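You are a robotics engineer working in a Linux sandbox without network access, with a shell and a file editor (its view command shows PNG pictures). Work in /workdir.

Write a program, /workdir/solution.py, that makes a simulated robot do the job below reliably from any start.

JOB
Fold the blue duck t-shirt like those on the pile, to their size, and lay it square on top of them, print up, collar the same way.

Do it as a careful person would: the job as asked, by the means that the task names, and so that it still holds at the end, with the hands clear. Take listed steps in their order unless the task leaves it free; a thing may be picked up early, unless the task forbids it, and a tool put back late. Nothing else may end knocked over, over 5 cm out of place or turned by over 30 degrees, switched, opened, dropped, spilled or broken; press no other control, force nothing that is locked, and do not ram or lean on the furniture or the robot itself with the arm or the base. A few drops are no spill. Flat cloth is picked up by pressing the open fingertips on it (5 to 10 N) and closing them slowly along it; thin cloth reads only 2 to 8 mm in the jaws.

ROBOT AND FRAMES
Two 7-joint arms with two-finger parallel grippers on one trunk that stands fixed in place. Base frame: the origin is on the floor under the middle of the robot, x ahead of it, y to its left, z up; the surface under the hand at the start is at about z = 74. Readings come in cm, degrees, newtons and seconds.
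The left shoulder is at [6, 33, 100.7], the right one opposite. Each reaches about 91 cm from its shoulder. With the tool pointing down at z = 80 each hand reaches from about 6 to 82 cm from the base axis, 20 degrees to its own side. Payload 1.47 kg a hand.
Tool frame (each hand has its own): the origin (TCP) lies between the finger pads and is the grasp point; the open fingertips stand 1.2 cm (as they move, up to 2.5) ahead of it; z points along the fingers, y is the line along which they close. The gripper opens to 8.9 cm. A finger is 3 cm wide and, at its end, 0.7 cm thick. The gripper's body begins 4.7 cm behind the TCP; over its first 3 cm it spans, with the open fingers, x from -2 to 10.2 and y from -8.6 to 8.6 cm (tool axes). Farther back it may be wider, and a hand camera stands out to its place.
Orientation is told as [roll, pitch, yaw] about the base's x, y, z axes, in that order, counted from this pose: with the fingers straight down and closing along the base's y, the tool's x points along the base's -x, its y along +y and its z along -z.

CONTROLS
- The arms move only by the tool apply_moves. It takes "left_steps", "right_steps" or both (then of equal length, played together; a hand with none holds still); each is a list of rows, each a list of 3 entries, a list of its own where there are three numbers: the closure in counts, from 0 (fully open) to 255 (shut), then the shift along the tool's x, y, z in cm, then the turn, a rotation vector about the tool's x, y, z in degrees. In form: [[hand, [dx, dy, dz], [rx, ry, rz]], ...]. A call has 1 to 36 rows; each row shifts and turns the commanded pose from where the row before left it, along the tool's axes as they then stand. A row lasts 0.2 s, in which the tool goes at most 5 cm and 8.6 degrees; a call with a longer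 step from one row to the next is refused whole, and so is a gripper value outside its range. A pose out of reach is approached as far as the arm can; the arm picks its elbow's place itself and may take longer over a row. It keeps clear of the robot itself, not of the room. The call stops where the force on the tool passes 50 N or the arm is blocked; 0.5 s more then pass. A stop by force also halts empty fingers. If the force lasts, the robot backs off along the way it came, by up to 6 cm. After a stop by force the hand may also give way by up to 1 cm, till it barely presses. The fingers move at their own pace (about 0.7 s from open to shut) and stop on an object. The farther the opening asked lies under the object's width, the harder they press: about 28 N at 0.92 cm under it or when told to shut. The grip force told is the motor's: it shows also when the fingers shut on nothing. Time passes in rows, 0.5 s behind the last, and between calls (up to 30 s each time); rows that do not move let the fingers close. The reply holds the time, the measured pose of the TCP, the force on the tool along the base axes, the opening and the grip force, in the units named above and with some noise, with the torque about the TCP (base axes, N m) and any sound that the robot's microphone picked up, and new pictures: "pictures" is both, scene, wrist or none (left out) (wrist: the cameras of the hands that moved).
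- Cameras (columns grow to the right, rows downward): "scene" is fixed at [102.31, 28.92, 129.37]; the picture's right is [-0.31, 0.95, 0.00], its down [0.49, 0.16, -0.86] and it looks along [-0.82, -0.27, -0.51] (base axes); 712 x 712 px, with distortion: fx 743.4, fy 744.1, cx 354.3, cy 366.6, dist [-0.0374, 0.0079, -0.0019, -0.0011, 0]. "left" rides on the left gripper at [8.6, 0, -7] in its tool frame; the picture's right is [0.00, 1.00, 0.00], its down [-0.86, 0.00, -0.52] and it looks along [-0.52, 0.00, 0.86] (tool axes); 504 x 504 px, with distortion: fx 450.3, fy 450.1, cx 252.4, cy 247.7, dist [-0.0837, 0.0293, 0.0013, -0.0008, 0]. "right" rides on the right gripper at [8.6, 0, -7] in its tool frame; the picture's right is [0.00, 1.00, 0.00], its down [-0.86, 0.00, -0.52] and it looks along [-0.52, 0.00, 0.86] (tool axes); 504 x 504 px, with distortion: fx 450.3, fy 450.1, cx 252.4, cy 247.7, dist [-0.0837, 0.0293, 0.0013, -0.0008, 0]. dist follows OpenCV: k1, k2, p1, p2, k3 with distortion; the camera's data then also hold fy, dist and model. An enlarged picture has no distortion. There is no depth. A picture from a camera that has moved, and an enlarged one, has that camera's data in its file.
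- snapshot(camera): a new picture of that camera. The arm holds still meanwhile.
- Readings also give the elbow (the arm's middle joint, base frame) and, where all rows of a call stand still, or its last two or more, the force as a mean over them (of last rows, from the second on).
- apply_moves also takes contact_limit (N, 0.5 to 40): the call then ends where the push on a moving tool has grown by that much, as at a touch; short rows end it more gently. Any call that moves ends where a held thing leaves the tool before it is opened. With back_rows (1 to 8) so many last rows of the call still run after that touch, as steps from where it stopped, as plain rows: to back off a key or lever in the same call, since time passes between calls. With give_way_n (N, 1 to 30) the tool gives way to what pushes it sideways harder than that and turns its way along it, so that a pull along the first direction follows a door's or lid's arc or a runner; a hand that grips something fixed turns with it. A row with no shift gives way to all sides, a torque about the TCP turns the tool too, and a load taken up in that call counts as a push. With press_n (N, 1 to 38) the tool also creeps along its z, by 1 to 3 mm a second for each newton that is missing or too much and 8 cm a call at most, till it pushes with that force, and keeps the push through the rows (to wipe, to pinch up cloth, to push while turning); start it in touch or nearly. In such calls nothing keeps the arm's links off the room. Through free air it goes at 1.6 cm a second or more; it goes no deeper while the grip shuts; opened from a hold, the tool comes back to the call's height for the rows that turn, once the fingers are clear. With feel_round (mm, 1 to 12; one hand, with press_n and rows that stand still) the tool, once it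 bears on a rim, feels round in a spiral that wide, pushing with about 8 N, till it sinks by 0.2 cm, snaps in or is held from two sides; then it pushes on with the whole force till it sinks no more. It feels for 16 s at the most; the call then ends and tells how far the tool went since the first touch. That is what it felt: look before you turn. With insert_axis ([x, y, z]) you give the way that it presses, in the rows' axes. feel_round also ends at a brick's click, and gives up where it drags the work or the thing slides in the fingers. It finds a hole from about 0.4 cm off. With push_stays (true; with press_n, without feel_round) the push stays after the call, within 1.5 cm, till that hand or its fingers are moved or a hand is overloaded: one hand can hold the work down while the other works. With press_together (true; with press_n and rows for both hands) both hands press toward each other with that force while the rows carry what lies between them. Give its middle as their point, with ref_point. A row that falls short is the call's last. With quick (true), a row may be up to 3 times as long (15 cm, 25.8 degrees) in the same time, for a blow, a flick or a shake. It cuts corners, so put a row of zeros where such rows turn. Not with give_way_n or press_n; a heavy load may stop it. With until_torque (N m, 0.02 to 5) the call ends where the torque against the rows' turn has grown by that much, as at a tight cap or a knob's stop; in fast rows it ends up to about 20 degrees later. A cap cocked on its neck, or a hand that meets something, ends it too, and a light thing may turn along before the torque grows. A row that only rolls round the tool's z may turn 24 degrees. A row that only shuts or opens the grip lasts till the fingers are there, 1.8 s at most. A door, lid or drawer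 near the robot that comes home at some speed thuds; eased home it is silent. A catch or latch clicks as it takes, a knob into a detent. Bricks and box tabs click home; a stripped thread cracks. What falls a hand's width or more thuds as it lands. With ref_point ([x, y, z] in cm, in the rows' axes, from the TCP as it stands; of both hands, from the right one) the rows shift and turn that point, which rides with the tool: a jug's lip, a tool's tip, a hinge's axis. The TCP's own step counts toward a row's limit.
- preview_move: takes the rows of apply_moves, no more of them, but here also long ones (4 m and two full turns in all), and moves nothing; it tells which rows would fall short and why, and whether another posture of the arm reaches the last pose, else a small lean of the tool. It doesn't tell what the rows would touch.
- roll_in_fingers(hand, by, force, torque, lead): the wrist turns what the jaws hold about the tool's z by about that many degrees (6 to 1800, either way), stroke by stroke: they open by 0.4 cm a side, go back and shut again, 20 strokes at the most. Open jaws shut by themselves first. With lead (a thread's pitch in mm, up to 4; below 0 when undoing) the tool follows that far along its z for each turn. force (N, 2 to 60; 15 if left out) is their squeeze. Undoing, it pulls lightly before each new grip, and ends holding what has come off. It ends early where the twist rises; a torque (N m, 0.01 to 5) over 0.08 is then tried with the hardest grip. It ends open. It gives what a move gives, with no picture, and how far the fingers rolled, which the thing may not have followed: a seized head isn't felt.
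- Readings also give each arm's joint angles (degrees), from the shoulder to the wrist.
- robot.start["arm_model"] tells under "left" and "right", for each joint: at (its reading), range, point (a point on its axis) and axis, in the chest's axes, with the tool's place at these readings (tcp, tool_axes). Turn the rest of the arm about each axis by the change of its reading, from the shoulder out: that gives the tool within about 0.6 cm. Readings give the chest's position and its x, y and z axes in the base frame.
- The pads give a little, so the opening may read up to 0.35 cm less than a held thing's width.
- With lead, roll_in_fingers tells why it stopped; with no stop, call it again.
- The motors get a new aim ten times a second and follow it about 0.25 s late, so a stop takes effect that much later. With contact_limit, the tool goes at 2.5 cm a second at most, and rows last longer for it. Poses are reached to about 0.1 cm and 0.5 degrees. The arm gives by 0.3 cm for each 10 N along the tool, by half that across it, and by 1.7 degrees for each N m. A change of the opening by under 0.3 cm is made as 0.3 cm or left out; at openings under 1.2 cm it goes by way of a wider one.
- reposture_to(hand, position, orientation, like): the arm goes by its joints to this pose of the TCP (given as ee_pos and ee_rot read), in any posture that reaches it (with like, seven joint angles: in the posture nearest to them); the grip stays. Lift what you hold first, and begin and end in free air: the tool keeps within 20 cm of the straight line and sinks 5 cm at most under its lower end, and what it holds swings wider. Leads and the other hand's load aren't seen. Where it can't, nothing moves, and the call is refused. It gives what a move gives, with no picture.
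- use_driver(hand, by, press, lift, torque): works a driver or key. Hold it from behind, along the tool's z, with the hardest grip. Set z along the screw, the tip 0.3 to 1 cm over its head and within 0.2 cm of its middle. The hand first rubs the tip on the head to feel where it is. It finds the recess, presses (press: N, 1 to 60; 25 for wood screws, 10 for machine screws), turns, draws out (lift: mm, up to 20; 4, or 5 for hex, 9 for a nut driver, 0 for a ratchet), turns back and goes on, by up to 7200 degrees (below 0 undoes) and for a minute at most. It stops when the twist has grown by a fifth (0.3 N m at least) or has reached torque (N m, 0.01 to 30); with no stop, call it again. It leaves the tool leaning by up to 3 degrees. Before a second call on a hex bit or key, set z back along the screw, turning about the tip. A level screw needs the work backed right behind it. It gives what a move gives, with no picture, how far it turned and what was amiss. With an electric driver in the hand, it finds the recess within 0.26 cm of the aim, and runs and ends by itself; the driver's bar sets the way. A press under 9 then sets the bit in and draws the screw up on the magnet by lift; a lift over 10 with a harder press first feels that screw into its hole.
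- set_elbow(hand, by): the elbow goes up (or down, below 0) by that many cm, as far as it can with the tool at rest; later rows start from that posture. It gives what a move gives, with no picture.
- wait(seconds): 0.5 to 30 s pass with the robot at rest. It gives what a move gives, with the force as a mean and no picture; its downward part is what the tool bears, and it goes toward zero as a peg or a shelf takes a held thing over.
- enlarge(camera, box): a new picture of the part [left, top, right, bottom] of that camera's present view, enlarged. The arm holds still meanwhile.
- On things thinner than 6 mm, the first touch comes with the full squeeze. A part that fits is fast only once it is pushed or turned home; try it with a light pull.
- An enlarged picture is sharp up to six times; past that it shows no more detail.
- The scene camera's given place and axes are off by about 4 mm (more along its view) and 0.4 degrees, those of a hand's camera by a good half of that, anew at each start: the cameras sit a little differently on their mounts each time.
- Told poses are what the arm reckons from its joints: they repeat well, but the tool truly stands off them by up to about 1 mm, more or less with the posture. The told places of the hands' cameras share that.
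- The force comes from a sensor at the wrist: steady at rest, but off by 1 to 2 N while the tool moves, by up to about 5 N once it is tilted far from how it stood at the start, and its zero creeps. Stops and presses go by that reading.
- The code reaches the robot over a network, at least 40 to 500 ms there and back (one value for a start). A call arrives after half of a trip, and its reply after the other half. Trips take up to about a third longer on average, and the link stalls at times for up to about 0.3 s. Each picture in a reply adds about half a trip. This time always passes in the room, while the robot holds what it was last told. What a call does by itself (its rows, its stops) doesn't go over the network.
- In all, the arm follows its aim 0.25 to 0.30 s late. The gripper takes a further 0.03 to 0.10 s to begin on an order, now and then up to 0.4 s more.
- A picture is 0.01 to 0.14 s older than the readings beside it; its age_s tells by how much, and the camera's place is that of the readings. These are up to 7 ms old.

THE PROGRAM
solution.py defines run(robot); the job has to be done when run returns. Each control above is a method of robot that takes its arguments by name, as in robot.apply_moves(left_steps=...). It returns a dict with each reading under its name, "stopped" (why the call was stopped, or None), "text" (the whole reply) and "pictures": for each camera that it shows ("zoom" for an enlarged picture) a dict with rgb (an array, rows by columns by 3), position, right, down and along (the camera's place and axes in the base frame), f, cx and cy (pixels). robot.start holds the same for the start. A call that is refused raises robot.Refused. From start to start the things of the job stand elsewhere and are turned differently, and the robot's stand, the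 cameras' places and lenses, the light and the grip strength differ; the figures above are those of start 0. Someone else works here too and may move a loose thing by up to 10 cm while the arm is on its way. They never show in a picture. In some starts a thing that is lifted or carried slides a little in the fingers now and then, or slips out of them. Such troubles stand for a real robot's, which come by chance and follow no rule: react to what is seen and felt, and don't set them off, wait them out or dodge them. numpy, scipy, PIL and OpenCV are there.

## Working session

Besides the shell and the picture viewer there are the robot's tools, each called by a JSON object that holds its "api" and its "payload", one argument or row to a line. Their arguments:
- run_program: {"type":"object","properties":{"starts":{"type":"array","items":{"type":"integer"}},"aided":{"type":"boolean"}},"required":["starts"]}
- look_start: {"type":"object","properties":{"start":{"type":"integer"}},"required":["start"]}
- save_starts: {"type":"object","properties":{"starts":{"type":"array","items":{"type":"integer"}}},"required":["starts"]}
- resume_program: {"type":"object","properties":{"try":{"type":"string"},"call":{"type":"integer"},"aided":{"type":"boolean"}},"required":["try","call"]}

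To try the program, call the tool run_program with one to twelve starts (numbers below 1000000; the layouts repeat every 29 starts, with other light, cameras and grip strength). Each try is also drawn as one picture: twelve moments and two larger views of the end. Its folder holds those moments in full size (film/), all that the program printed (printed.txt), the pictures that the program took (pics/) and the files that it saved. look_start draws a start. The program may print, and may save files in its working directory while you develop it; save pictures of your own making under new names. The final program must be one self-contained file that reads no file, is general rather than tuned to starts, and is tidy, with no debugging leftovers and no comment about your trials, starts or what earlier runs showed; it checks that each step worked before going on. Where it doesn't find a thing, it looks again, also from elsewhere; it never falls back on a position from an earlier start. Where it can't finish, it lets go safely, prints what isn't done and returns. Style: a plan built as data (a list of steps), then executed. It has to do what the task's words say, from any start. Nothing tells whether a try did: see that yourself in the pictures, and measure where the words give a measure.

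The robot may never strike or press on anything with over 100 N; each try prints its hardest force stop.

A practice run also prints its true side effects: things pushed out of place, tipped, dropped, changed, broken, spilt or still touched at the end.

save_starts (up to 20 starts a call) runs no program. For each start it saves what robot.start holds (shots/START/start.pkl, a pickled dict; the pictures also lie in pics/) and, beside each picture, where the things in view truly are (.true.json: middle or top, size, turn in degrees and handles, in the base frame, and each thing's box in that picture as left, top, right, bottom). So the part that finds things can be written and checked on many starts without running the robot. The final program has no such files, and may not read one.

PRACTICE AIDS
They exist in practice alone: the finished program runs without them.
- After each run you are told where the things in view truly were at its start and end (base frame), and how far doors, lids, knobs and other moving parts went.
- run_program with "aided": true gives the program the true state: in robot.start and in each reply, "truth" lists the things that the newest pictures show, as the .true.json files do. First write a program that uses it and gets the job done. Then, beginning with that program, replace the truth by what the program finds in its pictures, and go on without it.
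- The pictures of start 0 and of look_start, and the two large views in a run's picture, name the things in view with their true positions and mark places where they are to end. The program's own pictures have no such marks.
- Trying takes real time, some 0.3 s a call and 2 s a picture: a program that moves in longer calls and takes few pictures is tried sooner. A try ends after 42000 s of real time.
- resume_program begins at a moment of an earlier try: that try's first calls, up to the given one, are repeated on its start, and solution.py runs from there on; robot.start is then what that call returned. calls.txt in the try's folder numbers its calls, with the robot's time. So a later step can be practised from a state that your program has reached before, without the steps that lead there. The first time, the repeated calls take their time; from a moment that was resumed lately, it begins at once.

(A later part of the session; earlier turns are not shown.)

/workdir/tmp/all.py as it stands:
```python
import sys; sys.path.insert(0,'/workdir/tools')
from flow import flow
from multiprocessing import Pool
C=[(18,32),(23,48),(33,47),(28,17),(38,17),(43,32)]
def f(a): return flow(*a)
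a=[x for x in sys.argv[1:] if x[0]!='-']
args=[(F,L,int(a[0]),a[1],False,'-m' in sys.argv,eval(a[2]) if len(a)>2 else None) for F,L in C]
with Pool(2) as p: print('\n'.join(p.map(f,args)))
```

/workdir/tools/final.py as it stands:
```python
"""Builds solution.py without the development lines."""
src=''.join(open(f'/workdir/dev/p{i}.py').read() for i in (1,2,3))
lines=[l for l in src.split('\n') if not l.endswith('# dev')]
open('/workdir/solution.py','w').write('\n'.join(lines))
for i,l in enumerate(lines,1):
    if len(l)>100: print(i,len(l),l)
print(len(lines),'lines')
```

```bash
cd /workdir && (timeout 500 python tmp/all.py 0 down "(6,2)" -m -2 2>&1 | grep -E "^==|Traceback|Error" | tail -15); python tools/final.py; mkdir -p dev_b7 && cp dev/p?.py solution.py dev_b7/ && wc -l solution.py && python -m pyflakes solution.py; sed -n 330,760p solution.py
```

```text
== F=18 L=32 v0 down mirror=True steps=14 done=True sim=489 cpu=8
== F=23 L=48 v0 down mirror=True steps=14 done=True sim=487 cpu=10
== F=33 L=47 v0 down mirror=True steps=14 done=True sim=488 cpu=8
== F=28 L=17 v0 down mirror=True steps=14 done=True sim=491 cpu=8
== F=38 L=17 v0 down mirror=True steps=14 done=True sim=494 cpu=7
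== F=43 L=32 v0 down mirror=True steps=14 done=True sim=489 cpu=7
1380 lines
1379 solution.py

    def picture(self, camera):
        return self.robot.snapshot(camera=camera)['pictures'][camera]

    def strain(self, ways, floor):
        """How near each way takes the arms to their limits; its first leg is where they settle."""
        joints, at, worst = {}, {}, 0.0
        for hand, chain in self.chains.items():
            at[hand] = np.array([way[0].poses.get(hand, self.aim[hand]) for way in ways])
            joints[hand] = np.radians([elbow_up(hand, pose) for pose in at[hand]])
            for _ in range(3):
                joints[hand] = chain.follow(joints[hand], at[hand])[0]
        for legs in zip(*ways):
            moves = {hand: np.array([leg.poses.get(hand, a) for leg, a in zip(legs, at[hand])])
                     - at[hand] for hand in HANDS}
            parts = int(1 + max(max(norm(d[:, :3]).max() / 5, norm(d[:, 3:]).max() / 12)
                                for d in moves.values()))
            for _ in range(parts):
                faults, balls = [], {}
                for hand, chain in self.chains.items():
                    at[hand] = at[hand] + moves[hand] / parts
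                    before = joints[hand]
                    joints[hand], miss, balls[hand] = chain.follow(before, at[hand])
                    middles, sizes = balls[hand]
                    room = np.minimum(joints[hand] - chain.limits[:, 0],
                                      chain.limits[:, 1] - joints[hand]).min(1)
                    post = middles[:, 9:] - SHOULDER[hand]
                    post[..., 2] = excess(post[..., 2], 0)
                    faults += [6 * excess(miss, 0.8), excess(14, np.degrees(room)) / 2,
                               excess(32, np.degrees(joints[hand][:, 3])) / 3,
                               excess(np.degrees(abs(joints[hand] - before)).max(1), 18) / 5,
                               excess(5, np.degrees(joints[hand][:, 5])) / 10,
                               3 * excess(floor(middles) + 1 + sizes, middles[..., 2]).max(1),
                               2 * excess(10, (norm(post) - sizes[9:]).min(1))]
                (a, a_size), (b, b_size) = balls.values()
                gap = (norm(a[:, :, None] - b[:, None]) - a_size[:, None] - b_size).min((1, 2))
                worst = np.maximum(worst, faults + [excess(6, gap) + 4 * excess(2.5, gap)])
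        return worst.sum(0)

    def choose(self, options, build, floor):
        """Rehearses the cheapest options (cost, arguments of build...) and gives the best one."""
        options = sorted(options, key=lambda option: option[0])
        best_cost, best = np.inf, None
        for first in range(0, min(len(options), 720), 120):
            batch = options[first:first + 120]
            if batch[0][0] > best_cost - 3:
                break
            ways = [sum(build(*option[1:]), []) for option in batch]
            costs = self.strain(ways, floor) + [option[0] for option in batch]
            if costs.min() < best_cost:
                best_cost, best = costs.min(), batch[costs.argmin()]
        if best is None or best_cost - best[0] > 30:
            raise DeadEnd('the arms cannot reach that')
        return best[1:]


# ---------------------------------------------------------------- pictures

def project(picture, points):
    offset = points - picture['position']
    depth = offset @ picture['along']
    x, y = (offset @ picture[axis] / np.maximum(depth, 1e-3) for axis in ('right', 'down'))
    r2 = x * x + y * y
    k1, k2, p1, p2, k3 = picture.get('dist', np.zeros(5))
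    gain = 1 + r2 * (k1 + r2 * (k2 + r2 * k3))
    u = picture['f'] * (x * gain + 2 * p1 * x * y + p2 * (r2 + 2 * x * x)) + picture['cx']
    v = picture.get('fy', picture['f']) * (y * gain + p1 * (r2 + 2 * y * y) + 2 * p2 * x * y)
    return np.where((depth < 1) | (r2 > 1.2), -1e4, u), v + picture['cy']


def colours(picture):
    """Masks of the colours that matter, judged against the wood's colour in that picture."""
    r, g, b = np.moveaxis(cv2.GaussianBlur(picture['rgb'], (0, 0), 0.7) + 1.0, -1, 0)
    # Bright light makes wood and print both paler and more yellow; the gold stays about the same.
    gold = (g - b) / np.maximum(r - b, 1) - 0.8 * b / g
    brown = (r > g) & (b < 0.75 * r) & (b < 0.88 * g) & (r > 50)
    usual, cool = np.median([gold[brown], (b / r)[brown]], 1) if brown.mean() > 0.02 else (0, 0.54)
    golden = (gold > usual + 0.21) & (r > 0.98 * g) & (r > 50)
    glare = (r > 225) & (gold > usual) & (b < 0.88 * g)
    return {'wood': (b / r < 0.5 * (cool + 0.88)) & (r > g) & (r > 30) | glare,
            'blue': (b - r > 0.22 * b + 4) & (b > 0.9 * g),
            'green': (g > 1.08 * r) & (g > 1.2 * b) & (g > 30),
            'yellow': ndimage.binary_opening(golden & (b < 0.74 * g), iterations=2),
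            'pale': golden & glare,
            'warm': r > b + 12}


class TopView:
    """The colour masks of a hand camera's picture, laid out on a level square about a middle."""

    def __init__(self, picture, middle, half, z):
        self.corner = np.asarray(middle, float) - half
        steps = np.arange(2 * half * PPC) / PPC
        x, y = np.meshgrid(*(self.corner[:, None] + steps), indexing='ij')
        u, v = np.float32(project(picture, np.stack([x, y, np.full_like(x, z)], -1)))
        rows, columns = picture['rgb'].shape[:2]
        own_fingers = (v > 0.6 * rows) & (abs(u - columns / 2) > 0.29 * columns)
        self.seen = (u > 1) & (u < columns - 2) & (v > 1) & (v < rows - 2) & ~own_fingers
        self.masks = {name: cv2.remap(np.float32(mask), u, v, cv2.INTER_LINEAR) * self.seen
                      for name, mask in colours(picture).items()}

    def places(self, mask):
        return self.corner + np.argwhere(mask) / PPC

    def sample(self, image, places):
        index = np.round((places - self.corner) * PPC).astype(int)
        index = np.clip(index, 0, len(image) - 1)
        return image[index[..., 0], index[..., 1]]

    def garment(self, colour):
        """Layers: all of the garment, what is seen, its ground colour, its print, warm colours.

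        Glare on the print looks like glare on wood, so it counts only between the ground colour."""
        plain = self.masks[colour]
        near = ndimage.distance_transform_edt(plain < 0.5) < 4 * PPC
        between = ndimage.distance_transform_edt(ndimage.binary_fill_holes(near)) > 4 * PPC
        duck = np.maximum(self.masks['yellow'], self.masks['pale'] * between)
        return np.stack([np.maximum(plain, duck), self.seen, plain, duck, self.masks['warm']])


def largest(mask):
    labels, count = ndimage.label(mask)
    return labels == 1 + np.argmax(np.bincount(labels.ravel())[1:]) if count else mask


# The outline runs anticlockwise in steps of STRIDE; duck holds the places where the print shows.
Cloth = namedtuple('Cloth', 'outline middle area duck whole')
STRIDE = 0.25


def find_cloth(pictures, middle, z, colour='blue', half=44):
    """The garment of that colour as one or two pictures show it from above, or None."""
    views = [TopView(picture, middle, half, z) for picture in pictures]
    layers = [view.garment(colour) for view in views]
    if len(layers) == 2:
        a, b = (layer[:, ::2, ::2] for layer in layers)

        def misfit(shift):
            cloth, seen = np.roll(b[:2], shift, (1, 2))
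            return (abs(a[0] - cloth) * a[1] * seen).sum() + norm(shift)
        shift = np.array(min(product(range(-4, 5), repeat=2), key=misfit))
        layers = [np.roll(layers[0], -shift, (1, 2)), np.roll(layers[1], shift, (1, 2))]
    cloth, seen, plain, yellow, warm = np.sum(layers, 0)
    mask = cv2.GaussianBlur(cloth / np.maximum(seen, 1), (0, 0), 1.0) > 0.5
    mask = ndimage.binary_closing(mask, iterations=PPC // 2)
    labels, count = ndimage.label(mask)
    weights = ndimage.sum(plain / np.maximum(seen, 1), labels, range(1, count + 1))
    if count == 0 or weights.max() < 25 * PPC ** 2:
        return None
    mask = ndimage.binary_fill_holes(labels == 1 + np.argmax(weights))
    contours = cv2.findContours(np.uint8(mask), cv2.RETR_EXTERNAL, cv2.CHAIN_APPROX_NONE)[0]
    points = views[0].corner + max(contours, key=len)[:, 0, ::-1] / PPC
    if cv2.contourArea(np.float32(points), True) < 0:
        points = points[::-1]
    points = ndimage.gaussian_filter1d(points, 1.2, axis=0, mode='wrap')
    along = np.r_[0, np.cumsum(norm(np.diff(points, axis=0)))]
    marks = np.arange(0, along[-1], STRIDE)
    outline = np.stack([np.interp(marks, along, axis) for axis in points.T], 1)
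    hidden = ndimage.binary_dilation(seen == 0, iterations=3, border_value=1)
    bleached = ndimage.binary_opening(mask & (warm > 0.5 * seen) & (plain < 0.5), iterations=6)
    duck = mask & (yellow > 0.5 * seen) | bleached
    return Cloth(outline, views[0].places(mask).mean(0), mask.sum() / PPC ** 2,
                 views[0].places(duck), not (mask & hidden).any())


def find_height(pictures, middle, z, colour):
    """How high a garment's print lies, from two pictures of it; z is a first guess."""
    ducks = [find_cloth([picture], middle, z, colour).duck.mean(0) for picture in pictures]
    slopes = [(picture['position'][:2] - duck) / (picture['position'][2] - z)
              for picture, duck in zip(pictures, ducks)]
    parallax = slopes[0] - slopes[1]
    return z + (ducks[1] - ducks[0]) @ parallax / (parallax @ parallax)


def find_edges(pictures, inside, z):
    """The table's front edge (x) and left edge (y), going out from a place on it."""
    views = [TopView(picture, inside, 50, z) for picture in pictures]
    wood = sum(view.masks['wood'] for view in views) / np.maximum(sum(v.seen for v in views), 1)
    top = largest(ndimage.binary_opening(wood > 0.5, iterations=4))
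    rows, columns = (top.sum(axis) > 25 * PPC for axis in (1, 0))
    if not (rows.any() and columns.any()):
        raise Setback('the table is not in view')
    front = np.median(top.argmax(0)[columns])
    left = len(top) - 1 - np.median(top[:, ::-1].argmax(1)[rows])
    return views[0].corner + np.array([front, left]) / PPC


def find_tray(pictures, near, rim):
    """The tray's middle and the heading of its right wall's normal, from the rim's outer edge."""
    views = [TopView(picture, near, 42, rim) for picture in pictures]
    normals = np.repeat(towards(np.arange(4) * 90.0), 12, 0)
    run = np.tile(np.linspace(-0.85, 0.85, 12), 4)[:, None]
    edge = (normals + run * normals[:, ::-1]) * TRAY_SIZE / 2
    best = np.r_[near, -90.0]
    for reach, spacing, swing, tick, band in ((14, 1.0, 90, 4, 1.0), (1.2, 0.2, 4, 0.5, 0.4)):
        offsets = np.arange(-reach, reach + 0.01, spacing)
        middles = best[:2] + np.array(list(product(offsets, offsets)))
        woods = [cv2.GaussianBlur(view.masks['wood'], (0, 0), band * PPC / 2) for view in views]
        fits = []
        for angle in best[2] + np.arange(-swing, swing, tick):
            points, out = middles[:, None] + edge @ frame(angle), normals @ frame(angle)
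            score = 0.0
            for view, wood, picture in zip(views, woods, pictures):
                # A wall that faces the camera hides the wood beside its rim.
                clear = ((points - picture['position'][:2]) * out).sum(-1) > -1
                clear &= view.sample(view.seen, points - out * band)
                outer, inner = (view.sample(wood, points + out * way) for way in (band, -band))
                score = score + ((outer - inner) * clear).mean(1)
            fits.append((score.max(), *middles[score.argmax()], angle))
        score, *best = max(fits)
        best = np.array(best)
    if score < 0.15 * len(views):
        raise Setback('the tray is not in view')
    return np.r_[best[:2], wrap(best[2] + 90, 180) - 90]


# ---------------------------------------------------------------- reading an outline

# heading points from the body to the collar; ends are the outline's indices of the two corners.
Neck = namedtuple('Neck', 'misfit middle heading ends')
# bulge is how far anything sticks out of the rectangle, fill the share of it that is covered.
Box = namedtuple('Box', 'middle heading length width bulge fill')


def find_neck(cloth):
    """The best notch between two sharp corners, with a sloping shoulder on either side."""
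    points = cloth.outline
    count = len(points)
    turn = wrap(heading(np.roll(points, -4, 0) - points) - heading(points - np.roll(points, 4, 0)))
    corners = np.flatnonzero((turn > 25) & (turn == ndimage.maximum_filter1d(turn, 7, mode='wrap')))
    best = Neck(np.inf, None, None, None)
    for i, j in product(corners, corners):
        run, chord = (j - i) % count, norm(points[j] - points[i])
        if run * STRIDE > 17 or not 7 < chord < 13:
            continue
        middle, angle = (points[i] + points[j]) / 2, heading(points[j] - points[i]) - 90
        up, across = frame(angle) @ (points[(i + np.arange(-32, run + 33)) % count] - middle).T
        shape = np.clip(1 - (2 * across[32:-32] / chord) ** 2, 0, 1) ** 0.8
        depth = -(up[32:-32] @ shape) / (shape @ shape)
        misfit = ((np.std(up[32:-32] + depth * shape) / 0.3) ** 2
                  + ((chord - NECK_WIDTH) / 1.5) ** 2
                  + (excess(1.2, depth) / 0.3) ** 2 + (excess(depth, 2.4) / 0.8) ** 2
                  + (excess(60, turn[[i, j]]) ** 2).sum() / 25 ** 2)
        for part, way in ((slice(24, None, -1), -1), (slice(-25, None), 1)):
            line = np.stack([across[part] * way, -up[part]], 1)
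            slope = heading(line[-1] - line[0])
            misfit += min((excess(abs(slope - 27), 10) / 12) ** 2
                          + (np.std(line @ towards(slope + 90)) / 0.35) ** 2
                          + (excess(abs(line[0, 1] - 1.3), 0.6) / 0.5) ** 2, 5)
        if misfit < best.misfit:
            best = Neck(misfit, middle, angle, (i, j))
    return best


def cuts(points, stations):
    """Where an outline crosses given values of its first coordinate: lowest and highest second."""
    near = abs(points[:, 0] - np.asarray(stations)[:, None]) < 0.4
    low = np.where(near, points[:, 1], np.inf).min(1)
    high = np.where(near, points[:, 1], -np.inf).max(1)
    return np.where(near.any(1), [low, high], 0.0)


def find_box(cloth, about):
    """The rectangle along a folded garment's sides, with its heading near a given one."""
    steps = np.roll(cloth.outline, -6, 0) - np.roll(cloth.outline, 6, 0)
    angle = about
    for window in (35, 15, 8):
        off = wrap(heading(steps) - angle, 90)
        angle += np.mean(off[abs(off) < window]) if (abs(off) < window).any() else 0
    points = cloth.outline @ frame(angle).T
    first, last = points.min(0), points.max(0)
    stations = first + np.linspace(0.15, 0.85, 15)[:, None] * (last - first)
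    right, left = np.median(cuts(points, stations[:, 0]), 1)
    low = np.array([np.median(cuts(points[:, ::-1], stations[:, 1])[0]), right])
    high = np.array([np.percentile(points[:, 0], 99), left])
    return Box((low + high) / 2 @ frame(angle), angle, *(high - low),
               max(*(last - high), *(low - first)), cloth.area / np.prod(high - low))


def find_hem(cloth, neck, front):
    """The hem's right and left corner if the shirt's body lies flat, else None.

    What hangs over the table's front edge is left out of the measure.
    """
    def on_table(up, across):
        places = neck.middle + np.stack(np.broadcast_arrays(up, across), -1) @ frame(angle)
        return places[..., 0] > front + 1
    angle, down, half = neck.heading, -np.array([27.0, 30, 33, 36]), BODY_WIDTH / 2
    for _ in range(3):
        points = (cloth.outline - neck.middle) @ frame(angle).T
        sides = cuts(points, down)
        known = on_table(down, sides)
        if not known.any():
            return None
        middles = (sides + [[half], [-half]])[known]
        angle -= np.degrees(np.arctan2(middles.mean(), -down.mean()))
    across = middles.mean() + np.array([-12, -8, -4, 0, 4, 8, 12])
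    ends = cuts(points[:, ::-1], across)[0]
    hem = on_table(ends, across)
    if hem.sum() < 3:
        return None
    line = np.polyfit(across[hem], ends[hem], 1)
    if (abs(np.polyval(line, across) - ends)[hem].max() > 1.5 or abs(line[0]) > 0.3
            or abs(ends[hem].min() + BODY_LENGTH) > 3 or abs(middles - middles.mean()).max() > 1.8
            or abs(wrap(angle - neck.heading)) > 22):
        return None
    corners = middles.mean() + np.array([-half, half])
    return neck.middle + np.stack([np.polyval(line, corners), corners], 1) @ frame(angle)


def find_tip(points, way):
    """The outline's farthest point in a direction, and the direction from there into the cloth."""
    tip = points[np.argmax(points @ way)]
    return tip, unit(unit(points[norm(points - tip) < 5].mean(0) - tip) - 0.3 * way)


# ---------------------------------------------------------------- handling cloth

# Where the open fingertips are set down, and how far they draw along while they shut.
Spot = namedtuple('Spot', 'point yaw lean draw', defaults=(UPRIGHT, np.zeros(2)))
# A place of the fingertips while laying: cm along the way (the last is about 0), cm over the
# ground, degrees that the fingers trail, the longest row, and degrees that the collar's end lags.
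Station = namedtuple('Station', 'along height trail step lag', defaults=(0, 4.8, 0))

LAY_FLAT = [Station(-42, 38.5), Station(-11, 9, 15, 5.5), Station(0, 1.5, 25, 4.6)]
# The far side goes down on the way out; the way back lays the middle over it.
LAY_SIDES = [Station(3.2, 35), Station(-15.8, 15, lag=1.5), Station(-22.8, 8, 0, 3.5, 1.5),
             Station(-22.8, 8, lag=1.5), Station(-18.8, 12, lag=1.5), Station(-13.8, 13.5, lag=1.5),
             Station(-2.8, 4.5, 16), Station(0, 1.3, 20, 2.5)]
LAY_HALF = [Station(-19, 21), Station(-3, 4, 12), Station(0, 1.6, 15, 2.5)]
LAY_PACKET = [Station(-17.4, 26), Station(-17.4, 20), Station(-13.4, 15.5, 4, 3),
              Station(-3.4, 4.5, 20, 3), Station(0, 1.3, 24, 2.5)]
# The folded shirt comes off the ground from its fold toward its collar, without sliding.
PEEL = [Station(7, 6, 14, 3), Station(16, 23, 0, 3)]
# The opened fingers brush on along the ground, which lays the pinched ridge flat.
SWEEP = [Station(0.3, 0.1), Station(1.2, 0.3), Station(4.5, 0.3, 0, 2), Station(5.5, 8)]


def pinch(spots, z, opening):
    """Legs that come from free air, set the open fingers on the cloth and shut them along it."""
    def at(part):
        return {hand: touching(spot.point + spot.draw * part / 5, z + 0.11 * (part % 2),
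                               spot.yaw, leans[hand], opening * (1 - part / 5))
                for hand, spot in spots.items()}
    leans = {}
    for hand, spot in spots.items():
        # Only a lean along the fingers' width keeps both of them on the cloth.
        share = towards(spot.yaw) @ outward(hand, spot.point)
        leans[hand] = lean_to_reach(hand, np.r_[spot.point, z + 3], spot.lean,
                                    towards(spot.yaw) * np.sign(share), 50 * abs(share))
    down = at(0)
    return [Leg({hand: hover(hand, pose, z + 20) for hand, pose in down.items()}),
            Leg(shifted(down, up=5), opening), Leg(shifted(down, up=1), step=4), Leg(down, rows=2),
            *[Leg(at(part), opening * (1 - part / 5)) for part in range(1, 6)]]


class Hold:
    """How the hands stand to the cloth they hold: a place, yaw and lean each, in its own frame."""

    def __init__(self, **grips):
        self.grips = grips

    def at(self, middle, angle, z, lean=UPRIGHT):
        axes, poses = frame(angle), {}
        for hand, (offset, yaw, own_lean) in self.grips.items():
            tips, wanted = np.r_[middle + offset @ axes, z], own_lean @ axes + lean
            if len(self.grips) == 1:
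                # Cloth that hangs from one hand stays straight only under a forward lean.
                most = 70 * (axes[0] @ outward(hand, tips)) - wanted @ axes[0]
                wanted = lean_to_reach(hand, tips, wanted, axes[0], max(most, 0))
            poses[hand] = tips_at(hand, tips, z, angle + yaw, wanted)
        return poses

    def lift(self, start, angle, ground, end, end_angle, z, step=8):
        """Legs that raise the cloth and take it to where it is to hang."""
        return [Leg(self.at(start + (end - start) * done, angle + (end_angle - angle) * done,
                            ground + (z - ground) * risen), step=step if done else 4.8)
                for done, risen in ((0, 0.35), (0.15, 0.8), (0.4, 1), (0.7, 1), (1, 1))]

    def lay(self, end, angle, way, ground, stations):
        """Legs that lower the hanging cloth along a way, let it go and rise into free air."""
        last = stations[-1]
        brush = [Station(s.along, s.height + last.height, last.trail, s.step) for s in SWEEP]
        side = way @ frame(angle)[1]
        legs = [Leg(self.at(end + way * s.along, angle - side * s.lag, ground + s.height,
                            -way * s.trail), 3.0 if i >= len(stations) else None, s.step)
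                for i, s in enumerate(stations + brush)][1:]
        clear = {hand: hover(hand, pose, ground + 20) for hand, pose in legs[-1].poses.items()}
        return legs + [Leg(clear)]

    def carry(self, start, angle, ground, end, end_angle, way, end_ground, stations, step=8):
        hang, z = end + way * stations[0].along, end_ground + stations[0].height
        return (self.lift(start, angle, ground, hang, end_angle, z, step),
                self.lay(end, end_angle, way, end_ground, stations))


def stretch(hand, points):
    """How far places lie outside the ring in which a hand works well on the table."""
    distance = norm(points - SHOULDER[hand][:2])
    return excess(distance, 66) + excess(40, distance)


def pinch_cost(hand, points, yaw):
    """What speaks against pinching at places; a hand reaches farthest along its fingers' width."""
    offsets = points - SHOULDER[hand][:2]
    farthest = 68 + 15 * abs(offsets @ towards(yaw)) / norm(offsets)
    return 0.3 * stretch(hand, points) + 3 * excess(norm(offsets), farthest)


def wrist_turn(hand, points, yaw):
    """How far from the middle of its range the wrist stands at a yaw."""
    return wrap(yaw - heading(points - SHOULDER[hand][:2]) - 180)


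def easy_yaw(hand, start, yaw, end, turn):
    """A yaw or its opposite, whichever leaves the wrist most room before and after a turn."""
    return easy_yaws(hand, (start + end) / 2, yaw + turn / 2)[0] - turn / 2


# ---------------------------------------------------------------- the job

class Job:
    """The steps of the job and their checks."""

    CREASE = 8.2    # from the shirt's middle line to a side fold
    BITE = 2.1      # how much of the folded shirt goes between the fingers

    def __init__(self, robot):
        self.arms = Arms(robot)
        self.table = 74.0
        self.front = self.left = None       # the table's edges
python3.13: No module named pyflakes
```

```bash
cd /workdir && sed -n 760,1380p solution.py | cut -c1-140 | head -330
```

```text
        self.front = self.left = None       # the table's edges
        self.tray = self.tray_home = None   # x, y and heading
        self.pile = self.pile_top = None
        self.place = self.heading = None    # where the shirt should be, and its collar's heading
        self.shirt = self.neck = self.hem = self.box = None
        self.spreads = 0                    # since the shirt was last shaken out

    # -- the room to work in

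    @property
    def right(self):
        return self.tray[1] + TRAY_SIZE[0] / 2

    def floor(self, points):
        return self.table + TRAY_HEIGHT * (points[..., 1] < self.right + 3)

    def on_pile(self, place):
        return norm(place - self.pile.middle) < 14

    def in_tray(self, place):
        return norm(place - self.tray[:2]) < 14

    def ground(self, place):
        return self.pile_top if self.on_pile(place) else self.table

    def overhang(self, points):
        """For each place: how far it lies over the front edge, and beyond the room's sides."""
        return (excess(self.front + 1, points[..., 0]),
                excess(points[..., 1], self.left - 1) + excess(self.right + 3, points[..., 1]))

    def grid(self, near, far, spacing=4):
        """Places on the free part of the table."""
        return np.array(list(product(np.arange(self.front + near, self.front + far, spacing),
                                     np.arange(self.right + 10, self.left - 8, spacing))))

    def rest(self, hand):
        return {hand: tips_at(hand, [36, 42 * SIDE[hand]], self.table + 36)}

    # -- looking

    def pictures(self, place, height, back=6):
        """Pictures of a place from above, by each hand that is near enough."""
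        hands = HANDS if place[1] > -40 else ['right']
        poses = self.rest('left')
        for hand in hands:
            point = place + [-back, 15 * SIDE[hand] * (len(hands) - 1)]
            poses[hand] = view_pose(hand, point, self.table + height, np.r_[place, self.table])
        self.arms.settle(poses)
        self.arms.go([Leg(poses, OPEN)])
        return [self.arms.picture(hand) for hand in hands]

    def look(self, height, thickness, back=6):
        """Finds the shirt; where it is not wholly in view, looks again, then elsewhere."""
        places = [self.place, np.array([self.front + 25, self.left - 35]), self.tray[:2],
                  self.pile.middle]
        for again in range(6):
            pictures = self.pictures(places[0], max(height, 58) if again else height, back)
            self.shirt = find_cloth(pictures, places[0], self.ground(places[0]) + thickness)
            if self.shirt is None:
                places = places[1:] + places[:1]
                continue
            self.place = places[0] = self.shirt.middle
            if self.on_pile(self.place):
                self.follow_pile(pictures[-1])
            if self.shirt.whole or again:
                return
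        raise Setback('the shirt is not in view')

    def survey(self):
        """Finds the table's edges, the tray with the shirt, and the pile."""
        for y in (0, -25, 20):
            middle = np.array([52.0, y])
            poses = {hand: view_pose(hand, middle + [-10, 19 * SIDE[hand]], self.table + 61,
                                     np.r_[middle + [0, 15 * SIDE[hand]], self.table])
                     for hand in HANDS}
            self.arms.settle(poses)
            pictures = [self.arms.picture(hand) for hand in HANDS]
            shirt = find_cloth(pictures, middle, self.table + 4)
            if shirt is not None:
                break
        else:
            raise Setback('the shirt is not in view')
        self.place = shirt.middle
        self.tray = find_tray(pictures, shirt.middle, self.table + TRAY_HEIGHT)
        self.front, self.left = find_edges(pictures, shirt.middle, self.table)
        for offset in (-80, -55, -105):
            if self.find_pile(shirt.middle + [0, offset]):
                return
        raise Setback('the pile is not in view')

    def find_pile(self, near):
        """Measures the top shirt of the pile; its print lies toward the fold, off the collar."""
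        z, pictures = self.table + 4, []
        for offset, height in (([-5, 15], 54), ([0, 16], 36), ([-12, -8], 36)):
            self.arms.settle({'right': view_pose('right', near + offset, self.table + height,
                                                 np.r_[near, z])})
            pictures.append(self.arms.picture('right'))
            top = find_cloth(pictures[-1:], near, z, 'green')
            if top is None or len(top.duck) < 25 * PPC ** 2:
                return False
            near = top.middle
        z = find_height(pictures[1:], near, z, 'green')
        top = find_cloth(pictures[1:], near, z, 'green')
        self.pile = find_box(top, heading(top.middle - top.duck.mean(0)))
        self.pile_top = z + 0.45    # the rim of a folded shirt is higher than its print
        return top.whole

    def follow_pile(self, picture):
        """Notices a covered pile that was moved, by its top shirt showing outside its place."""
        pile, axes = self.pile, frame(self.pile.heading)
        view = TopView(picture, pile.middle, 24, self.pile_top)
        green = view.places(ndimage.binary_opening(view.masks['green'] > 0.5, iterations=PPC // 2))
        offsets, half = (green - pile.middle) @ axes.T, np.array([pile.length, pile.width]) / 2
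        shift = excess(offsets.max(0, initial=0), half) - excess(-offsets.min(0, initial=0), half)
        if abs(shift).max() > 1.8:
            self.pile = pile._replace(middle=pile.middle + shift @ axes)

    # -- the tray

    def slide_tray(self, goal):
        """Takes the tray by its right wall and slides it; gives the place that it came from."""
        arms, rim = self.arms, self.table + TRAY_HEIGHT

        def grip(tray, yaw):
            wall = tray[:2] + towards(tray[2]) * (TRAY_SIZE[0] / 2 - 0.2)
            return {'right': np.r_[wall, rim - 0.8, yaw, UPRIGHT]}
        for _ in range(3):
            pictures = self.pictures(self.tray[:2], 56)
            self.tray = find_tray(pictures, self.tray[:2], rim)
            start = grip(self.tray, self.tray[2] - 90)
            arms.settle({**self.rest('left'), 'right': hover('right', start['right'], rim + 16)})
            arms.go([Leg(shifted(start, up=5), 4.8)])
            arms.go([Leg(start)], contact_limit=8)
            if not arms.reply['stopped']:
                arms.go([Leg(start, 0.0)])
            if arms.holding() and norm(arms.reply['right_wrist_force'][:2]) < 15:
                break
            arms.go([Leg({'right': arms.aim['right']}, 4.8), Leg(shifted(start, up=16))])
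        else:
            raise Setback('the fingers did not get the wall of the tray')
        origin, end = self.tray, grip(goal, goal[2] - 90)
        arms.go([Leg(shifted(start, up=0.3)), Leg(shifted(end, up=0.3)), Leg(end), Leg(end, 4.8),
                 Leg(shifted(end, up=8)), Leg({'right': hover('right', end['right'], rim + 16)})])
        self.tray = find_tray(self.pictures(goal[:2], 48), goal[:2], rim)
        return origin

    def park_tray(self):
        goal = np.array([max(min(self.tray[0], 57), self.front + 16),
                         max(self.pile.middle[1] + 31, -60), -90])
        origin = self.slide_tray(goal)
        if self.tray_home is None:
            self.tray_home = origin
        self.place = self.tray[:2]
        if norm(self.tray[:2] - goal[:2]) > 4:
            raise Setback('the tray did not come along')

    def return_tray(self):
        self.slide_tray(self.tray_home)
        if (norm(self.tray[:2] - self.tray_home[:2]) > 2.5
                or abs(wrap(self.tray[2] - self.tray_home[2], 180)) > 10):
            raise Setback('the tray is not back in its place')

    # -- from a heap to a flat shirt

    def corner(self, way):
        """A hand and a spot at a corner of the shirt that stands out in a direction."""
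        outline, middle = self.shirt.outline, self.shirt.middle
        blocked = (excess(outline[:, 1], self.left - 1) + excess(self.front + 1, outline[:, 0])
                   + excess(TRAY_SIZE[0] / 2 + 7, abs(outline[:, 1] - self.tray[1])))
        costs = 5 * blocked - outline @ way - 0.4 * norm(outline - middle)
        costs = np.array([costs + 3 * excess(abs(norm(outline - SHOULDER[hand][:2]) - 56), 21)
                          - SIDE[hand] * (0.1 * outline[:, 1] - 1.5) for hand in HANDS])
        hand, index = np.unravel_index(costs.argmin(), costs.shape)
        hand, near = HANDS[hand], outline[norm(outline - outline[index]) < 8]
        tip, inward = find_tip(near, unit(outline[index] - middle))
        yaw = heading(inward) if radius(hand, tip) < 66 else heading(outward(hand, tip))
        return hand, Spot(tip + 2.8 * inward, easy_yaws(hand, tip, yaw)[0])

    def grab(self, way):
        """Takes a heap in the tray by its middle, else the shirt by a corner; gives the hand."""
        arms = self.arms
        for depth in (4.8, 2.5, 0.6):
            self.look(46, 6 if self.in_tray(self.place) else 0.6)
            if self.in_tray(self.place):
                hand, z = 'right', self.table + depth
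                spot = Spot(self.place, easy_yaws(hand, self.place, 0)[0])
            else:
                (hand, spot), z = self.corner(way), self.ground(self.place) + 0.1
            legs = pinch({hand: spot}, z, 6.5)
            arms.settle({**self.rest(OTHER[hand]), **legs[0].poses})
            arms.go(legs[1:4] + [Leg(legs[3].poses, 0.0)] if self.in_tray(self.place) else legs[1:])
            if arms.holding():
                return hand
            arms.go([legs[1], legs[0]])
        raise Setback('the fingers did not get the shirt')

    def lay_rope(self, hand):
        """Hangs the shirt from one hand and lowers it stretched out toward that hand's side.

        Gives a picture of it by the other hand."""
        arms, other, side = self.arms, OTHER[hand], SIDE[hand]
        x = np.clip(self.front + 22, 48, 56)
        end = (max(self.right + 10, -32) if hand == 'right'
               else np.clip(self.right + 50, 22, self.left + 3))
        start = end - side * 46
        here = arms.aim[hand]
        yaw = side * np.clip(side * here[3], 180, 250)  # its camera is off the other hand's way
        point = here[:2] + np.clip([x - 3, start] - here[:2], -6, 6)
        point -= outward(hand, point) * excess(radius(hand, point), 66)
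        wait = {other: tips_at(other, [36, side * min(side * start - 32, -42)], self.table + 40)}
        view = view_pose(other, np.array([x - 8, start - 3 * side]), self.table + 46,
                         np.array([x, start + 14 * side, self.table]))
        arms.go([Leg({hand: tips_at(hand, point, self.table + 44, yaw), **wait}, step=9),
                 Leg({hand: tips_at(hand, [x - 3, start], self.table + 53, yaw)}, step=8),
                 Leg({other: wait[other]}, OPEN, rows=4)])
        arms.check_hold([hand])
        self.place = np.array([x, (start + end) / 2])
        arms.go([Leg({hand: tips_at(hand, [x, end], self.table + 14, yaw), other: view}, step=8)],
                pictures='wrist')
        arms.check_hold([hand])
        return arms.reply['pictures'][other]

    def take_tip(self, hand, picture):
        """Pinches the end of the rope that lies farthest from the other hand, if there is room."""
        arms, way = self.arms, np.array([0, SIDE[hand]])
        view = arms.aim[hand]
        for depth in (2.6, 3.6):
            rope = find_cloth([picture], self.place, self.table + 0.5)
            if rope is None:
                return False
            tip, inward = find_tip(rope.outline, way)
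            if (tip - arms.aim[OTHER[hand]][:2]) @ way < 15 or radius(hand, tip) > 73:
                return False
            yaw = np.clip(270 * SIDE[hand] + wrap(heading(inward) - heading(-way)), -285, 285)
            legs = pinch({hand: Spot(tip + inward * depth, yaw)}, self.table + 0.05, 5.5)
            arms.go([legs[1]._replace(step=12)])
            arms.go(legs[2:])
            if hand in arms.holding():
                return True
            arms.go([legs[1], Leg({hand: view}, OPEN, 12)])
            picture = arms.picture(hand)
        return False

    def shake_out(self):
        """Passes the shirt from end to end till it hangs by a sleeve and the far corner of the
        hem, which no other two places lie as far apart as.

        A shirt that was laid across before is taken at its far side, so that it unrolls."""
        arms, hand, way, self.spreads = self.arms, None, towards(0), 0
        for enough in (37, 37, 37, 30, 30, 30):
            hand = hand or self.grab(way)
            if self.take_tip(OTHER[hand], self.lay_rope(hand)):
                span = norm(arms.aim['left'][:3] - arms.aim['right'][:3])
                if span > enough:
                    return self.lay_across(span)
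                arms.go([Leg({hand: arms.aim[hand]}, 5.0, rows=2)])
                hand = OTHER[hand]
            else:
                way = towards(-90 * SIDE[hand])
                self.place, hand = arms.aim[hand][:2] + 6 * way, None
                self.open_and_rise()
        raise Setback('the shirt did not open out')

    def lay_across(self, span):
        """Lays down the shirt that hangs between the hands, drawing it toward the robot."""
        arms = self.arms
        hold = Hold(**{hand: (np.array([0, side * (span + 1) / 2]), 270 * side, UPRIGHT)
                       for hand, side in SIDE.items()})
        end = np.array([max(self.front + 2, 36),
                        np.clip(-5, self.right + span / 2 + 8, self.left - 24)])
        down = end + [min(47 - end[0], 6), 0]
        arms.go([Leg(hold.at(down + [22, 0], 0, self.table + 33.5), step=8),
                 Leg(hold.at(down + [30, 0], 0, self.table + 33.5), rows=3)])
        arms.check_hold(HANDS)
        self.place, laid = end + [14, 0], hold.at(end, 0, self.table + 2.5)
        apart = {hand: hover(hand, pose, self.table + 20) for hand, pose in laid.items()}
        arms.go([Leg(hold.at(down, 0, self.table + 3.5), step=6), Leg(laid, step=4),
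                 Leg(shifted(laid, up=0.2), 5.4, rows=2), Leg(apart, step=8)])

    def shoulder(self, side, reach):
        """A place on a shoulder's edge, the edge's outward normal, and how far out it lies."""
        outline, corner = self.shirt.outline, self.neck.ends[side > 0]
        for out in np.arange(reach, 3.9, -0.5):
            count = int(out / STRIDE)
            edge = outline[(corner + side * np.arange(6, count + 7)) % len(outline)]
            if np.ptp(edge @ towards(heading(edge[-1] - edge[0]) + 90)) < 0.9:
                break
        return edge[-7], heading(side * (edge[-1] - edge[-13])) - 90, out

    def spread(self):
        """Lifts the shirt by its shoulders and lays it out flat, turned over if need be.

        Where the side of the print or a shoulder is in doubt, the collar is laid toward the
        robot, so that the shoulders can be taken again."""
        self.spreads += 1
        flat = self.shirt.area > 1080
        if self.spreads > (6 if flat else 4):
            raise DeadEnd('laying it out again does not help')
        print_shows = len(self.shirt.duck) > (15 if flat else 1.5) * PPC ** 2
        sure = flat or print_shows and self.neck.misfit < 2
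        edges = {side: self.shoulder(side, 9.5 if flat else 7.5 if sure else 6) for side in (-1, 1)}
        (right, _, right_out), (left, _, left_out) = edges.values()
        span = min(NECK_WIDTH + 0.89 * (right_out + left_out) - 2, norm(left - right))
        angle = heading(left - right) - 90
        start = (left + right) / 2 - 2.2 * towards(angle)

        def build(left_side, turn, flip, end, wrists):
            spots, grips = {}, {}
            for hand, wrist in zip(HANDS, wrists):
                side = left_side * SIDE[hand]
                point, normal, _ = edges[side]
                slope = wrap(normal - angle)
                yaw = easy_yaws(hand, (point + end) / 2, angle + 90 + (turn + slope) / 2)[wrist]
                yaw -= (turn + slope) / 2
                spots[hand] = Spot(point - 1.2 * towards(normal), yaw + slope,
                                   draw=-1.4 * towards(normal))
                grips[hand] = np.array([0, side * span / 2]), yaw - angle, np.array([0, -side * 16])
            return (pinch(spots, self.table + 0.05, 4.0),
                    *Hold(**grips).carry(start, angle, self.table, end, angle + turn,
                                         towards(angle + turn + flip), self.table, LAY_FLAT))
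        options, ends = [], self.grid(4, 56)
        for left_side, slant in product((1, -1), range(-60, 61, 15)):
            abreast = 90 - 90 * left_side
            crossed = wrap(angle - abreast)
            if abs(crossed) > 115:
                continue
            flip = 180 * (not print_shows) if sure else 180 - abreast
            axes = frame(abreast + slant + flip)

            def at(up, across):
```

```bash
cd /workdir && sed -n 1090,1380p solution.py
```

```text
                return ends + np.array([up, across]) @ axes
            # The sides are folded best with the shirt at a slant, its collar to the left.
            costs = (excess(abs(crossed), 60) / 10 + excess(30, abs(slant)) / 8
                     + abs(slant - (45 if abreast == flip else -45)) / 15)
            for hand in HANDS:
                across = left_side * SIDE[hand] * span / 2 * (-1 if flip else 1)
                costs = costs + excess(self.right + 10, at(5, across)[:, 1])
                costs += 0.5 * stretch(hand, at(4, across)) + 0.2 * stretch(hand, at(-42, across))
            for side in (-1, 1):
                for point, weight in ((at(-38, 16 * side), 0.4), (at(-10, 22 * side), 0.3),
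                                      (at(3, 8 * side), 3)):
                    over, beyond = self.overhang(point)
                    costs += weight * over + 0.03 * over ** 2 + beyond
                costs += self.overhang(at(-42, 16 * side))[1]
            # One of the side folds has to come to lie on the table, with both its ends in reach.
            costs += np.min([3 * self.overhang(at(-39, 11 * side))[0]
                             + pinch_cost(hand, at(-34, 8 * side), heading(axes[0]))
                             + pinch_cost(OTHER[hand], at(4, 8 * side), heading(axes[0]))
                             for side, hand in product((-1, 1), HANDS)], 0)
            options += [(costs[i] + sum(wrists), left_side, slant - crossed, flip, ends[i], wrists)
                        for i in np.argsort(costs)[:16] for wrists in product((0, 1), repeat=2)]
        choice = self.arms.choose(options, build, self.floor)
        self.heading = angle + choice[1] + choice[2]
        self.perform(build(*choice), choice[3] - 17 * towards(self.heading))

    # -- folding

    def perform(self, stages, place):
        """Pinches, lifts and lays, checking the hold in between."""
        arms, (take, lift, lay) = self.arms, stages
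        arms.settle(take[0].poses)
        arms.go(take[1:])
        arms.check_hold(take[0].poses)
        self.place = place
        arms.go(lift + [lift[-1]])
        arms.check_hold(take[0].poses)
        arms.go(arms.slackened(lay))

    def fold_sides(self):
        """Lifts the shirt along one side fold, so that this side hangs under; laying it down
        out and back puts the other side under too."""
        axes = frame(heading(self.neck.middle - self.hem.mean(0)))
        creases = {side: (self.neck.middle + np.array([-3, side * self.CREASE]) @ axes,
                          self.hem.mean(0) + side * self.CREASE * unit(self.hem[1] - self.hem[0])
                          + 2 * axes[0]) for side in (-1, 1)}

        def build(side, upper, end_angle, middle):
            top, bottom = creases[side]
            angle = 90 * SIDE[upper] + wrap(heading(top - bottom) - 90 * SIDE[upper])
            half = max(norm(top - bottom), BODY_LENGTH - 5.2) / 2 + 0.25
            way = towards(end_angle + 90 * side)
            end = middle + way * (self.CREASE - 2.2)
            spots, grips = {}, {}
            for hand, point, along in ((upper, top, half), (OTHER[upper], bottom, -half)):
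                goal = end + along * towards(end_angle)
                yaw = easy_yaw(hand, point, angle, goal, end_angle - angle)
                spots[hand] = Spot(point, yaw)
                grips[hand] = np.array([along, 0]), yaw - angle, UPRIGHT
            return (pinch(spots, self.table + 0.05, 5.0),
                    *Hold(**grips).carry((top + bottom) / 2, angle, self.table, end, end_angle, way,
                                         self.table, LAY_SIDES))
        options, middles = [], self.grid(11, 44, 3)
        for side, end_angle in product((-1, 1), (-39, -32, -25, 25, 32, 39, 75, 80, 85)):
            top, bottom = creases[side]
            upper = 'left' if end_angle > 0 else 'right'
            crossed = abs(wrap(heading(top - bottom) - 90 * SIDE[upper]))
            if crossed > 115 or min(top[0], bottom[0]) < self.front + 2:
                continue

            def at(up, across):
                return middles + np.array([up, across * side]) @ frame(end_angle)
            costs = (excess(crossed, 60) / 10 + 0.4 * stretch(upper, top)
                     + 0.4 * stretch(OTHER[upper], bottom) + excess(35, abs(end_angle)) / 5)
            for hand, up in ((upper, 19), (OTHER[upper], -19)):
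                costs = costs + 0.5 * stretch(hand, at(up, 10)) + 0.3 * stretch(hand, at(up, -17))
                costs += 0.5 * excess(norm(middles - SHOULDER[hand][:2]), 62)
                costs += sum(sum(self.overhang(at(up * 1.15, across))) for across in (-9, 9))
                costs += 0.5 * self.overhang(at(up, -24))[1]
                costs += excess(abs(wrist_turn(hand, at(0, 6 * side * SIDE[hand]),
                                               end_angle - 90 * SIDE[hand])), 152) / 2
            costs += abs(wrap(end_angle - heading(top - bottom))) / 60 + (upper == 'right')
            options += [(costs[i], side, upper, end_angle, middles[i])
                        for i in np.argsort(costs)[:12]]
        choice = self.arms.choose(options, build, self.floor)
        self.heading = choice[2]
        self.perform(build(*choice), choice[3])

    def fold_half(self):
        """Lifts the strip across its middle and lays it down with the collar's half on top."""
        box = self.box
        upper_half = max(box.length / 2 + 0.7, 21.8)
        start = box.middle + towards(box.heading) * (box.length / 2 - upper_half)
        half = box.width / 2 - 2.2

        def build(end_angle, end):
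            spots, grips = {}, {}
            for hand, side in SIDE.items():
                offset, lean = np.array([0, side * half]), np.array([0, -side * 16])
                point = start + offset @ frame(box.heading)
                yaw = (heading(outward(hand, point)) + 180 * side
                       + wrist_turn(hand, point, box.heading - 90 * side))
                spots[hand] = Spot(point, yaw, lean @ frame(box.heading))
                grips[hand] = offset, yaw - box.heading, lean
            return (pinch(spots, self.table + 0.15, 6.0),
                    *Hold(**grips).carry(start, box.heading, self.table, end, end_angle,
                                         -towards(end_angle), self.table, LAY_HALF, 4.8))
        options, ends = [], self.grid(6, 44, 3)
        for end_angle in box.heading + np.arange(-60, 61, 10):
            reach = ends - SHOULDER['right'][:2]
            costs = (0.3 * abs(norm(reach) - 60) + excess(abs(end_angle - heading(reach)), 40) / 20
                     + abs(end_angle - box.heading) / 20 + 0.1 * norm(ends - start)
                     + excess(heading(reach) - end_angle, 35) / 4)
            for hand in HANDS:
                costs += 0.3 * stretch(hand, ends + 19 * towards(end_angle))
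            for corner in product((-6, 20), (-10, 10)):
                costs += sum(self.overhang(ends + np.array(corner) @ frame(end_angle)))
            options += [(costs[i], end_angle, ends[i]) for i in np.argsort(costs)[:12]]
        choice = self.arms.choose(options, build, self.floor)
        self.heading = choice[0]
        self.perform(build(*choice), choice[1] + 9 * towards(self.heading))

    def stack(self):
        """Takes the folded shirt by the middle of its fold and lays it on the pile."""
        box, axes, ground = self.box, frame(self.box.heading), self.ground(self.box.middle)
        self.arms.settle(self.rest('left'))
        if not self.on_pile(box.middle) and not self.find_pile(self.pile.middle):
            raise Setback('the pile is not in view')
        fold = box.middle - axes[0] * box.length / 2
        end_angle = box.heading + wrap(self.pile.heading - box.heading)
        end = self.pile.middle + towards(end_angle) * (self.BITE - box.length / 2)

        def build(yaw, tilt, draw):
            spot = Spot(fold + 1.6 * axes[0], box.heading + yaw, np.array([12, -tilt]) @ axes,
                        1.8 * axes[0])
            hold = Hold(right=(np.zeros(2), yaw, np.array([0, -tilt])))
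            up = [Leg(hold.at(fold + s.along * axes[0], box.heading, ground + s.height,
                              s.trail * axes[0]), step=s.step) for s in PEEL]
            stations = [s._replace(along=s.along - draw * (s.along < 0)) for s in LAY_PACKET]
            lift, lay = hold.carry(fold + PEEL[-1].along * axes[0], box.heading,
                                   ground + PEEL[-1].height, end, end_angle,
                                   -towards(end_angle), self.pile_top, stations, 4.8)
            z = ground + (0.3 if self.on_pile(box.middle) else 0.05)
            return pinch({'right': spot}, z, 5.0), up + lift[1:], lay
        options = [(tilt / 6 + (yaw > -200) + 3 - draw, yaw, tilt, draw)
                   for yaw, tilt, draw in product((-270, -90), range(0, 37, 6), (0, 3))]
        choice = self.arms.choose(options, build, self.floor)
        self.heading = end_angle
        self.perform(build(*choice), self.pile.middle)

    def look_over_pile(self):
        self.look(40, 1.2)
        if not self.is_stacked():
            raise Setback('the shirt no longer lies neatly on the pile')

    # -- checks on the last look

    def neck_shows(self):
        self.neck = find_neck(self.shirt)
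        # The more of the shirt lies open, the less a notch has to look like a neck.
        return self.neck.misfit < np.select([self.shirt.area > area for area in (1150, 740, 600)],
                                            (20, 11, 3))

    def lies_flat(self):
        if not self.neck_shows():
            return False
        self.hem = find_hem(self.shirt, self.neck, self.front)
        return self.hem is not None and len(self.shirt.duck) > 40 * PPC ** 2

    def is_folded(self, length, slack):
        """Whether the shirt is a full rectangle of the pile's width, with the print on top and
        the collar in the middle of one end."""
        box = self.box = find_box(self.shirt, self.heading)
        if len(self.shirt.duck) < 58 * PPC ** 2:
            return False
        collar = frame(box.heading) @ (self.shirt.duck.mean(0) - box.middle) + PRINT_TO_COLLAR
        return (abs(box.width - self.pile.width) < TOLERANCE + slack
                and abs(box.length - length) < TOLERANCE + slack
                and box.bulge < 1.5 + slack and box.fill > 0.88 - 0.04 * slack
                and norm(collar - [box.length / 2, 0]) < TOLERANCE)

    def is_strip(self):
        return self.is_folded(BODY_LENGTH + 0.5, 1.0)

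    def is_packet(self):
        return self.is_folded(self.pile.length, 1.0)

    def is_stacked(self):
        """Whether the shirt is still neatly folded, with its corners at those of the pile."""
        if not self.is_folded(self.pile.length, 0):
            return False
        corners = [box.middle + np.array(list(product((-0.5, 0.5), repeat=2)))
                   * [box.length, box.width] @ frame(box.heading) for box in (self.box, self.pile)]
        misses = (corners[0] - corners[1]) @ frame(self.pile.heading).T
        return abs(misses).max() < TOLERANCE - 0.3

    # -- when something went wrong

    def open_and_rise(self, hands=HANDS):
        here = {hand: self.arms.aim[hand] for hand in hands}
        self.arms.go([Leg(here, 5.0, rows=2), Leg(shifted(here, up=2)),
                      Leg({hand: hover(hand, pose, max(pose[2], self.table + 22))
                           for hand, pose in here.items()})])

    def let_go(self):
        """Sets down on the table whatever the hands hold, and takes them into free air."""
        arms, failures = self.arms, (Setback, self.arms.robot.Refused)
        holders = arms.holding()
        if len(holders) == 1:
            with suppress(*failures):
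                self.open_and_rise([OTHER[holders[0]]])
                arms.settle(self.rest(OTHER[holders[0]]))
        if any(arms.aim[hand][2] > self.table + 10 for hand in holders):
            high = {hand: arms.aim[hand] for hand in holders}
            middle = np.mean([pose[:2] for pose in high.values()], 0)
            self.place = np.clip(middle, [self.front + 14, self.right + 20], [64, self.left - 20])
            shift = self.place - middle
            top = max(*(pose[2] for pose in high.values()), self.table + 30)
            with suppress(*failures):
                arms.go([Leg({hand: tips_at(hand, pose[:2] + shift * done, z, pose[3])
                              for hand, pose in high.items()})
                         for done, z in ((0, top), (1, top), (1, self.table + 7))])
        with suppress(*failures):
            arms.go([Leg(dict(arms.aim), 5.0, rows=2)])
        with suppress(*failures):
            self.open_and_rise()


# Each step has so many tries. Its result is looked at from its views in turn (arguments of
# Job.look) till its check holds. If it does not, the work goes on behind the last step whose
# check still holds.
Step = namedtuple('Step', 'name action tries check views', defaults=(None, ()))
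PLAN = [
    Step('find the shirt and the pile', Job.survey, 2),
    Step('slide the tray aside', Job.park_tray, 3),
    Step('shake the shirt out', Job.shake_out, 14, Job.neck_shows, [(50, 0.4)]),
    Step('lay it flat, print up', Job.spread, 28, Job.lies_flat, [(54, 0.4)]),
    Step('fold the sides under', Job.fold_sides, 8, Job.is_strip, [(46, 0.8), (56, 0.8, 16)]),
    Step('fold it in half', Job.fold_half, 6, Job.is_packet, [(40, 1.2), (50, 1.2, 16)]),
    Step('lay it on the pile', Job.stack, 6, Job.is_stacked, [(40, 1.2), (50, 1.2, 16)]),
    Step('slide the tray back', Job.return_tray, 3),
    Step('see that the pile is still neat', Job.look_over_pile, 2),
]


def attempt(job, index):
    """Does one step of the plan; gives the index of the step that is due after it."""
    step, failures = PLAN[index], (Setback, job.arms.robot.Refused)
    try:
        step.action(job)
    except DeadEnd as why:
        print('%s: %s' % (step.name, why))
        return due_after(job, index - 2)
    except failures as why:
        print('%s: %s' % (step.name, why))
        job.let_go()
        if step.check is None:
            return index
    for view in step.views:
        job.shirt = None
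        with suppress(*failures):
            job.look(*view)
        if job.shirt and step.check(job):
            return index + 1
    if step.check is None:
        return index + 1
    print('%s: the result does not look right' % step.name)
    return due_after(job, index - 1)


def due_after(job, index):
    """The step behind the last one, up to that index, whose result is still there."""
    while PLAN[index].check and not (job.shirt and PLAN[index].check(job)):
        index -= 1
    return index + 1


def run(robot):
    job = Job(robot)
    index, tries = 0, [step.tries for step in PLAN]
    while index < len(PLAN) and all(tries[index:]):
        tries[index] -= 1
        index = attempt(job, index)
    undone = PLAN[index:]
    # The tray goes back in any case, provided that the shirt is out of its way.
    tidy = [step.action for step in PLAN].index(Job.return_tray)
    if index < tidy and job.tray_home is not None and job.on_pile(job.place):
        if attempt(job, tidy) > tidy:
            undone.remove(PLAN[tidy])
    if undone:
        print('Not done: ' + '; '.join(step.name for step in undone))
```

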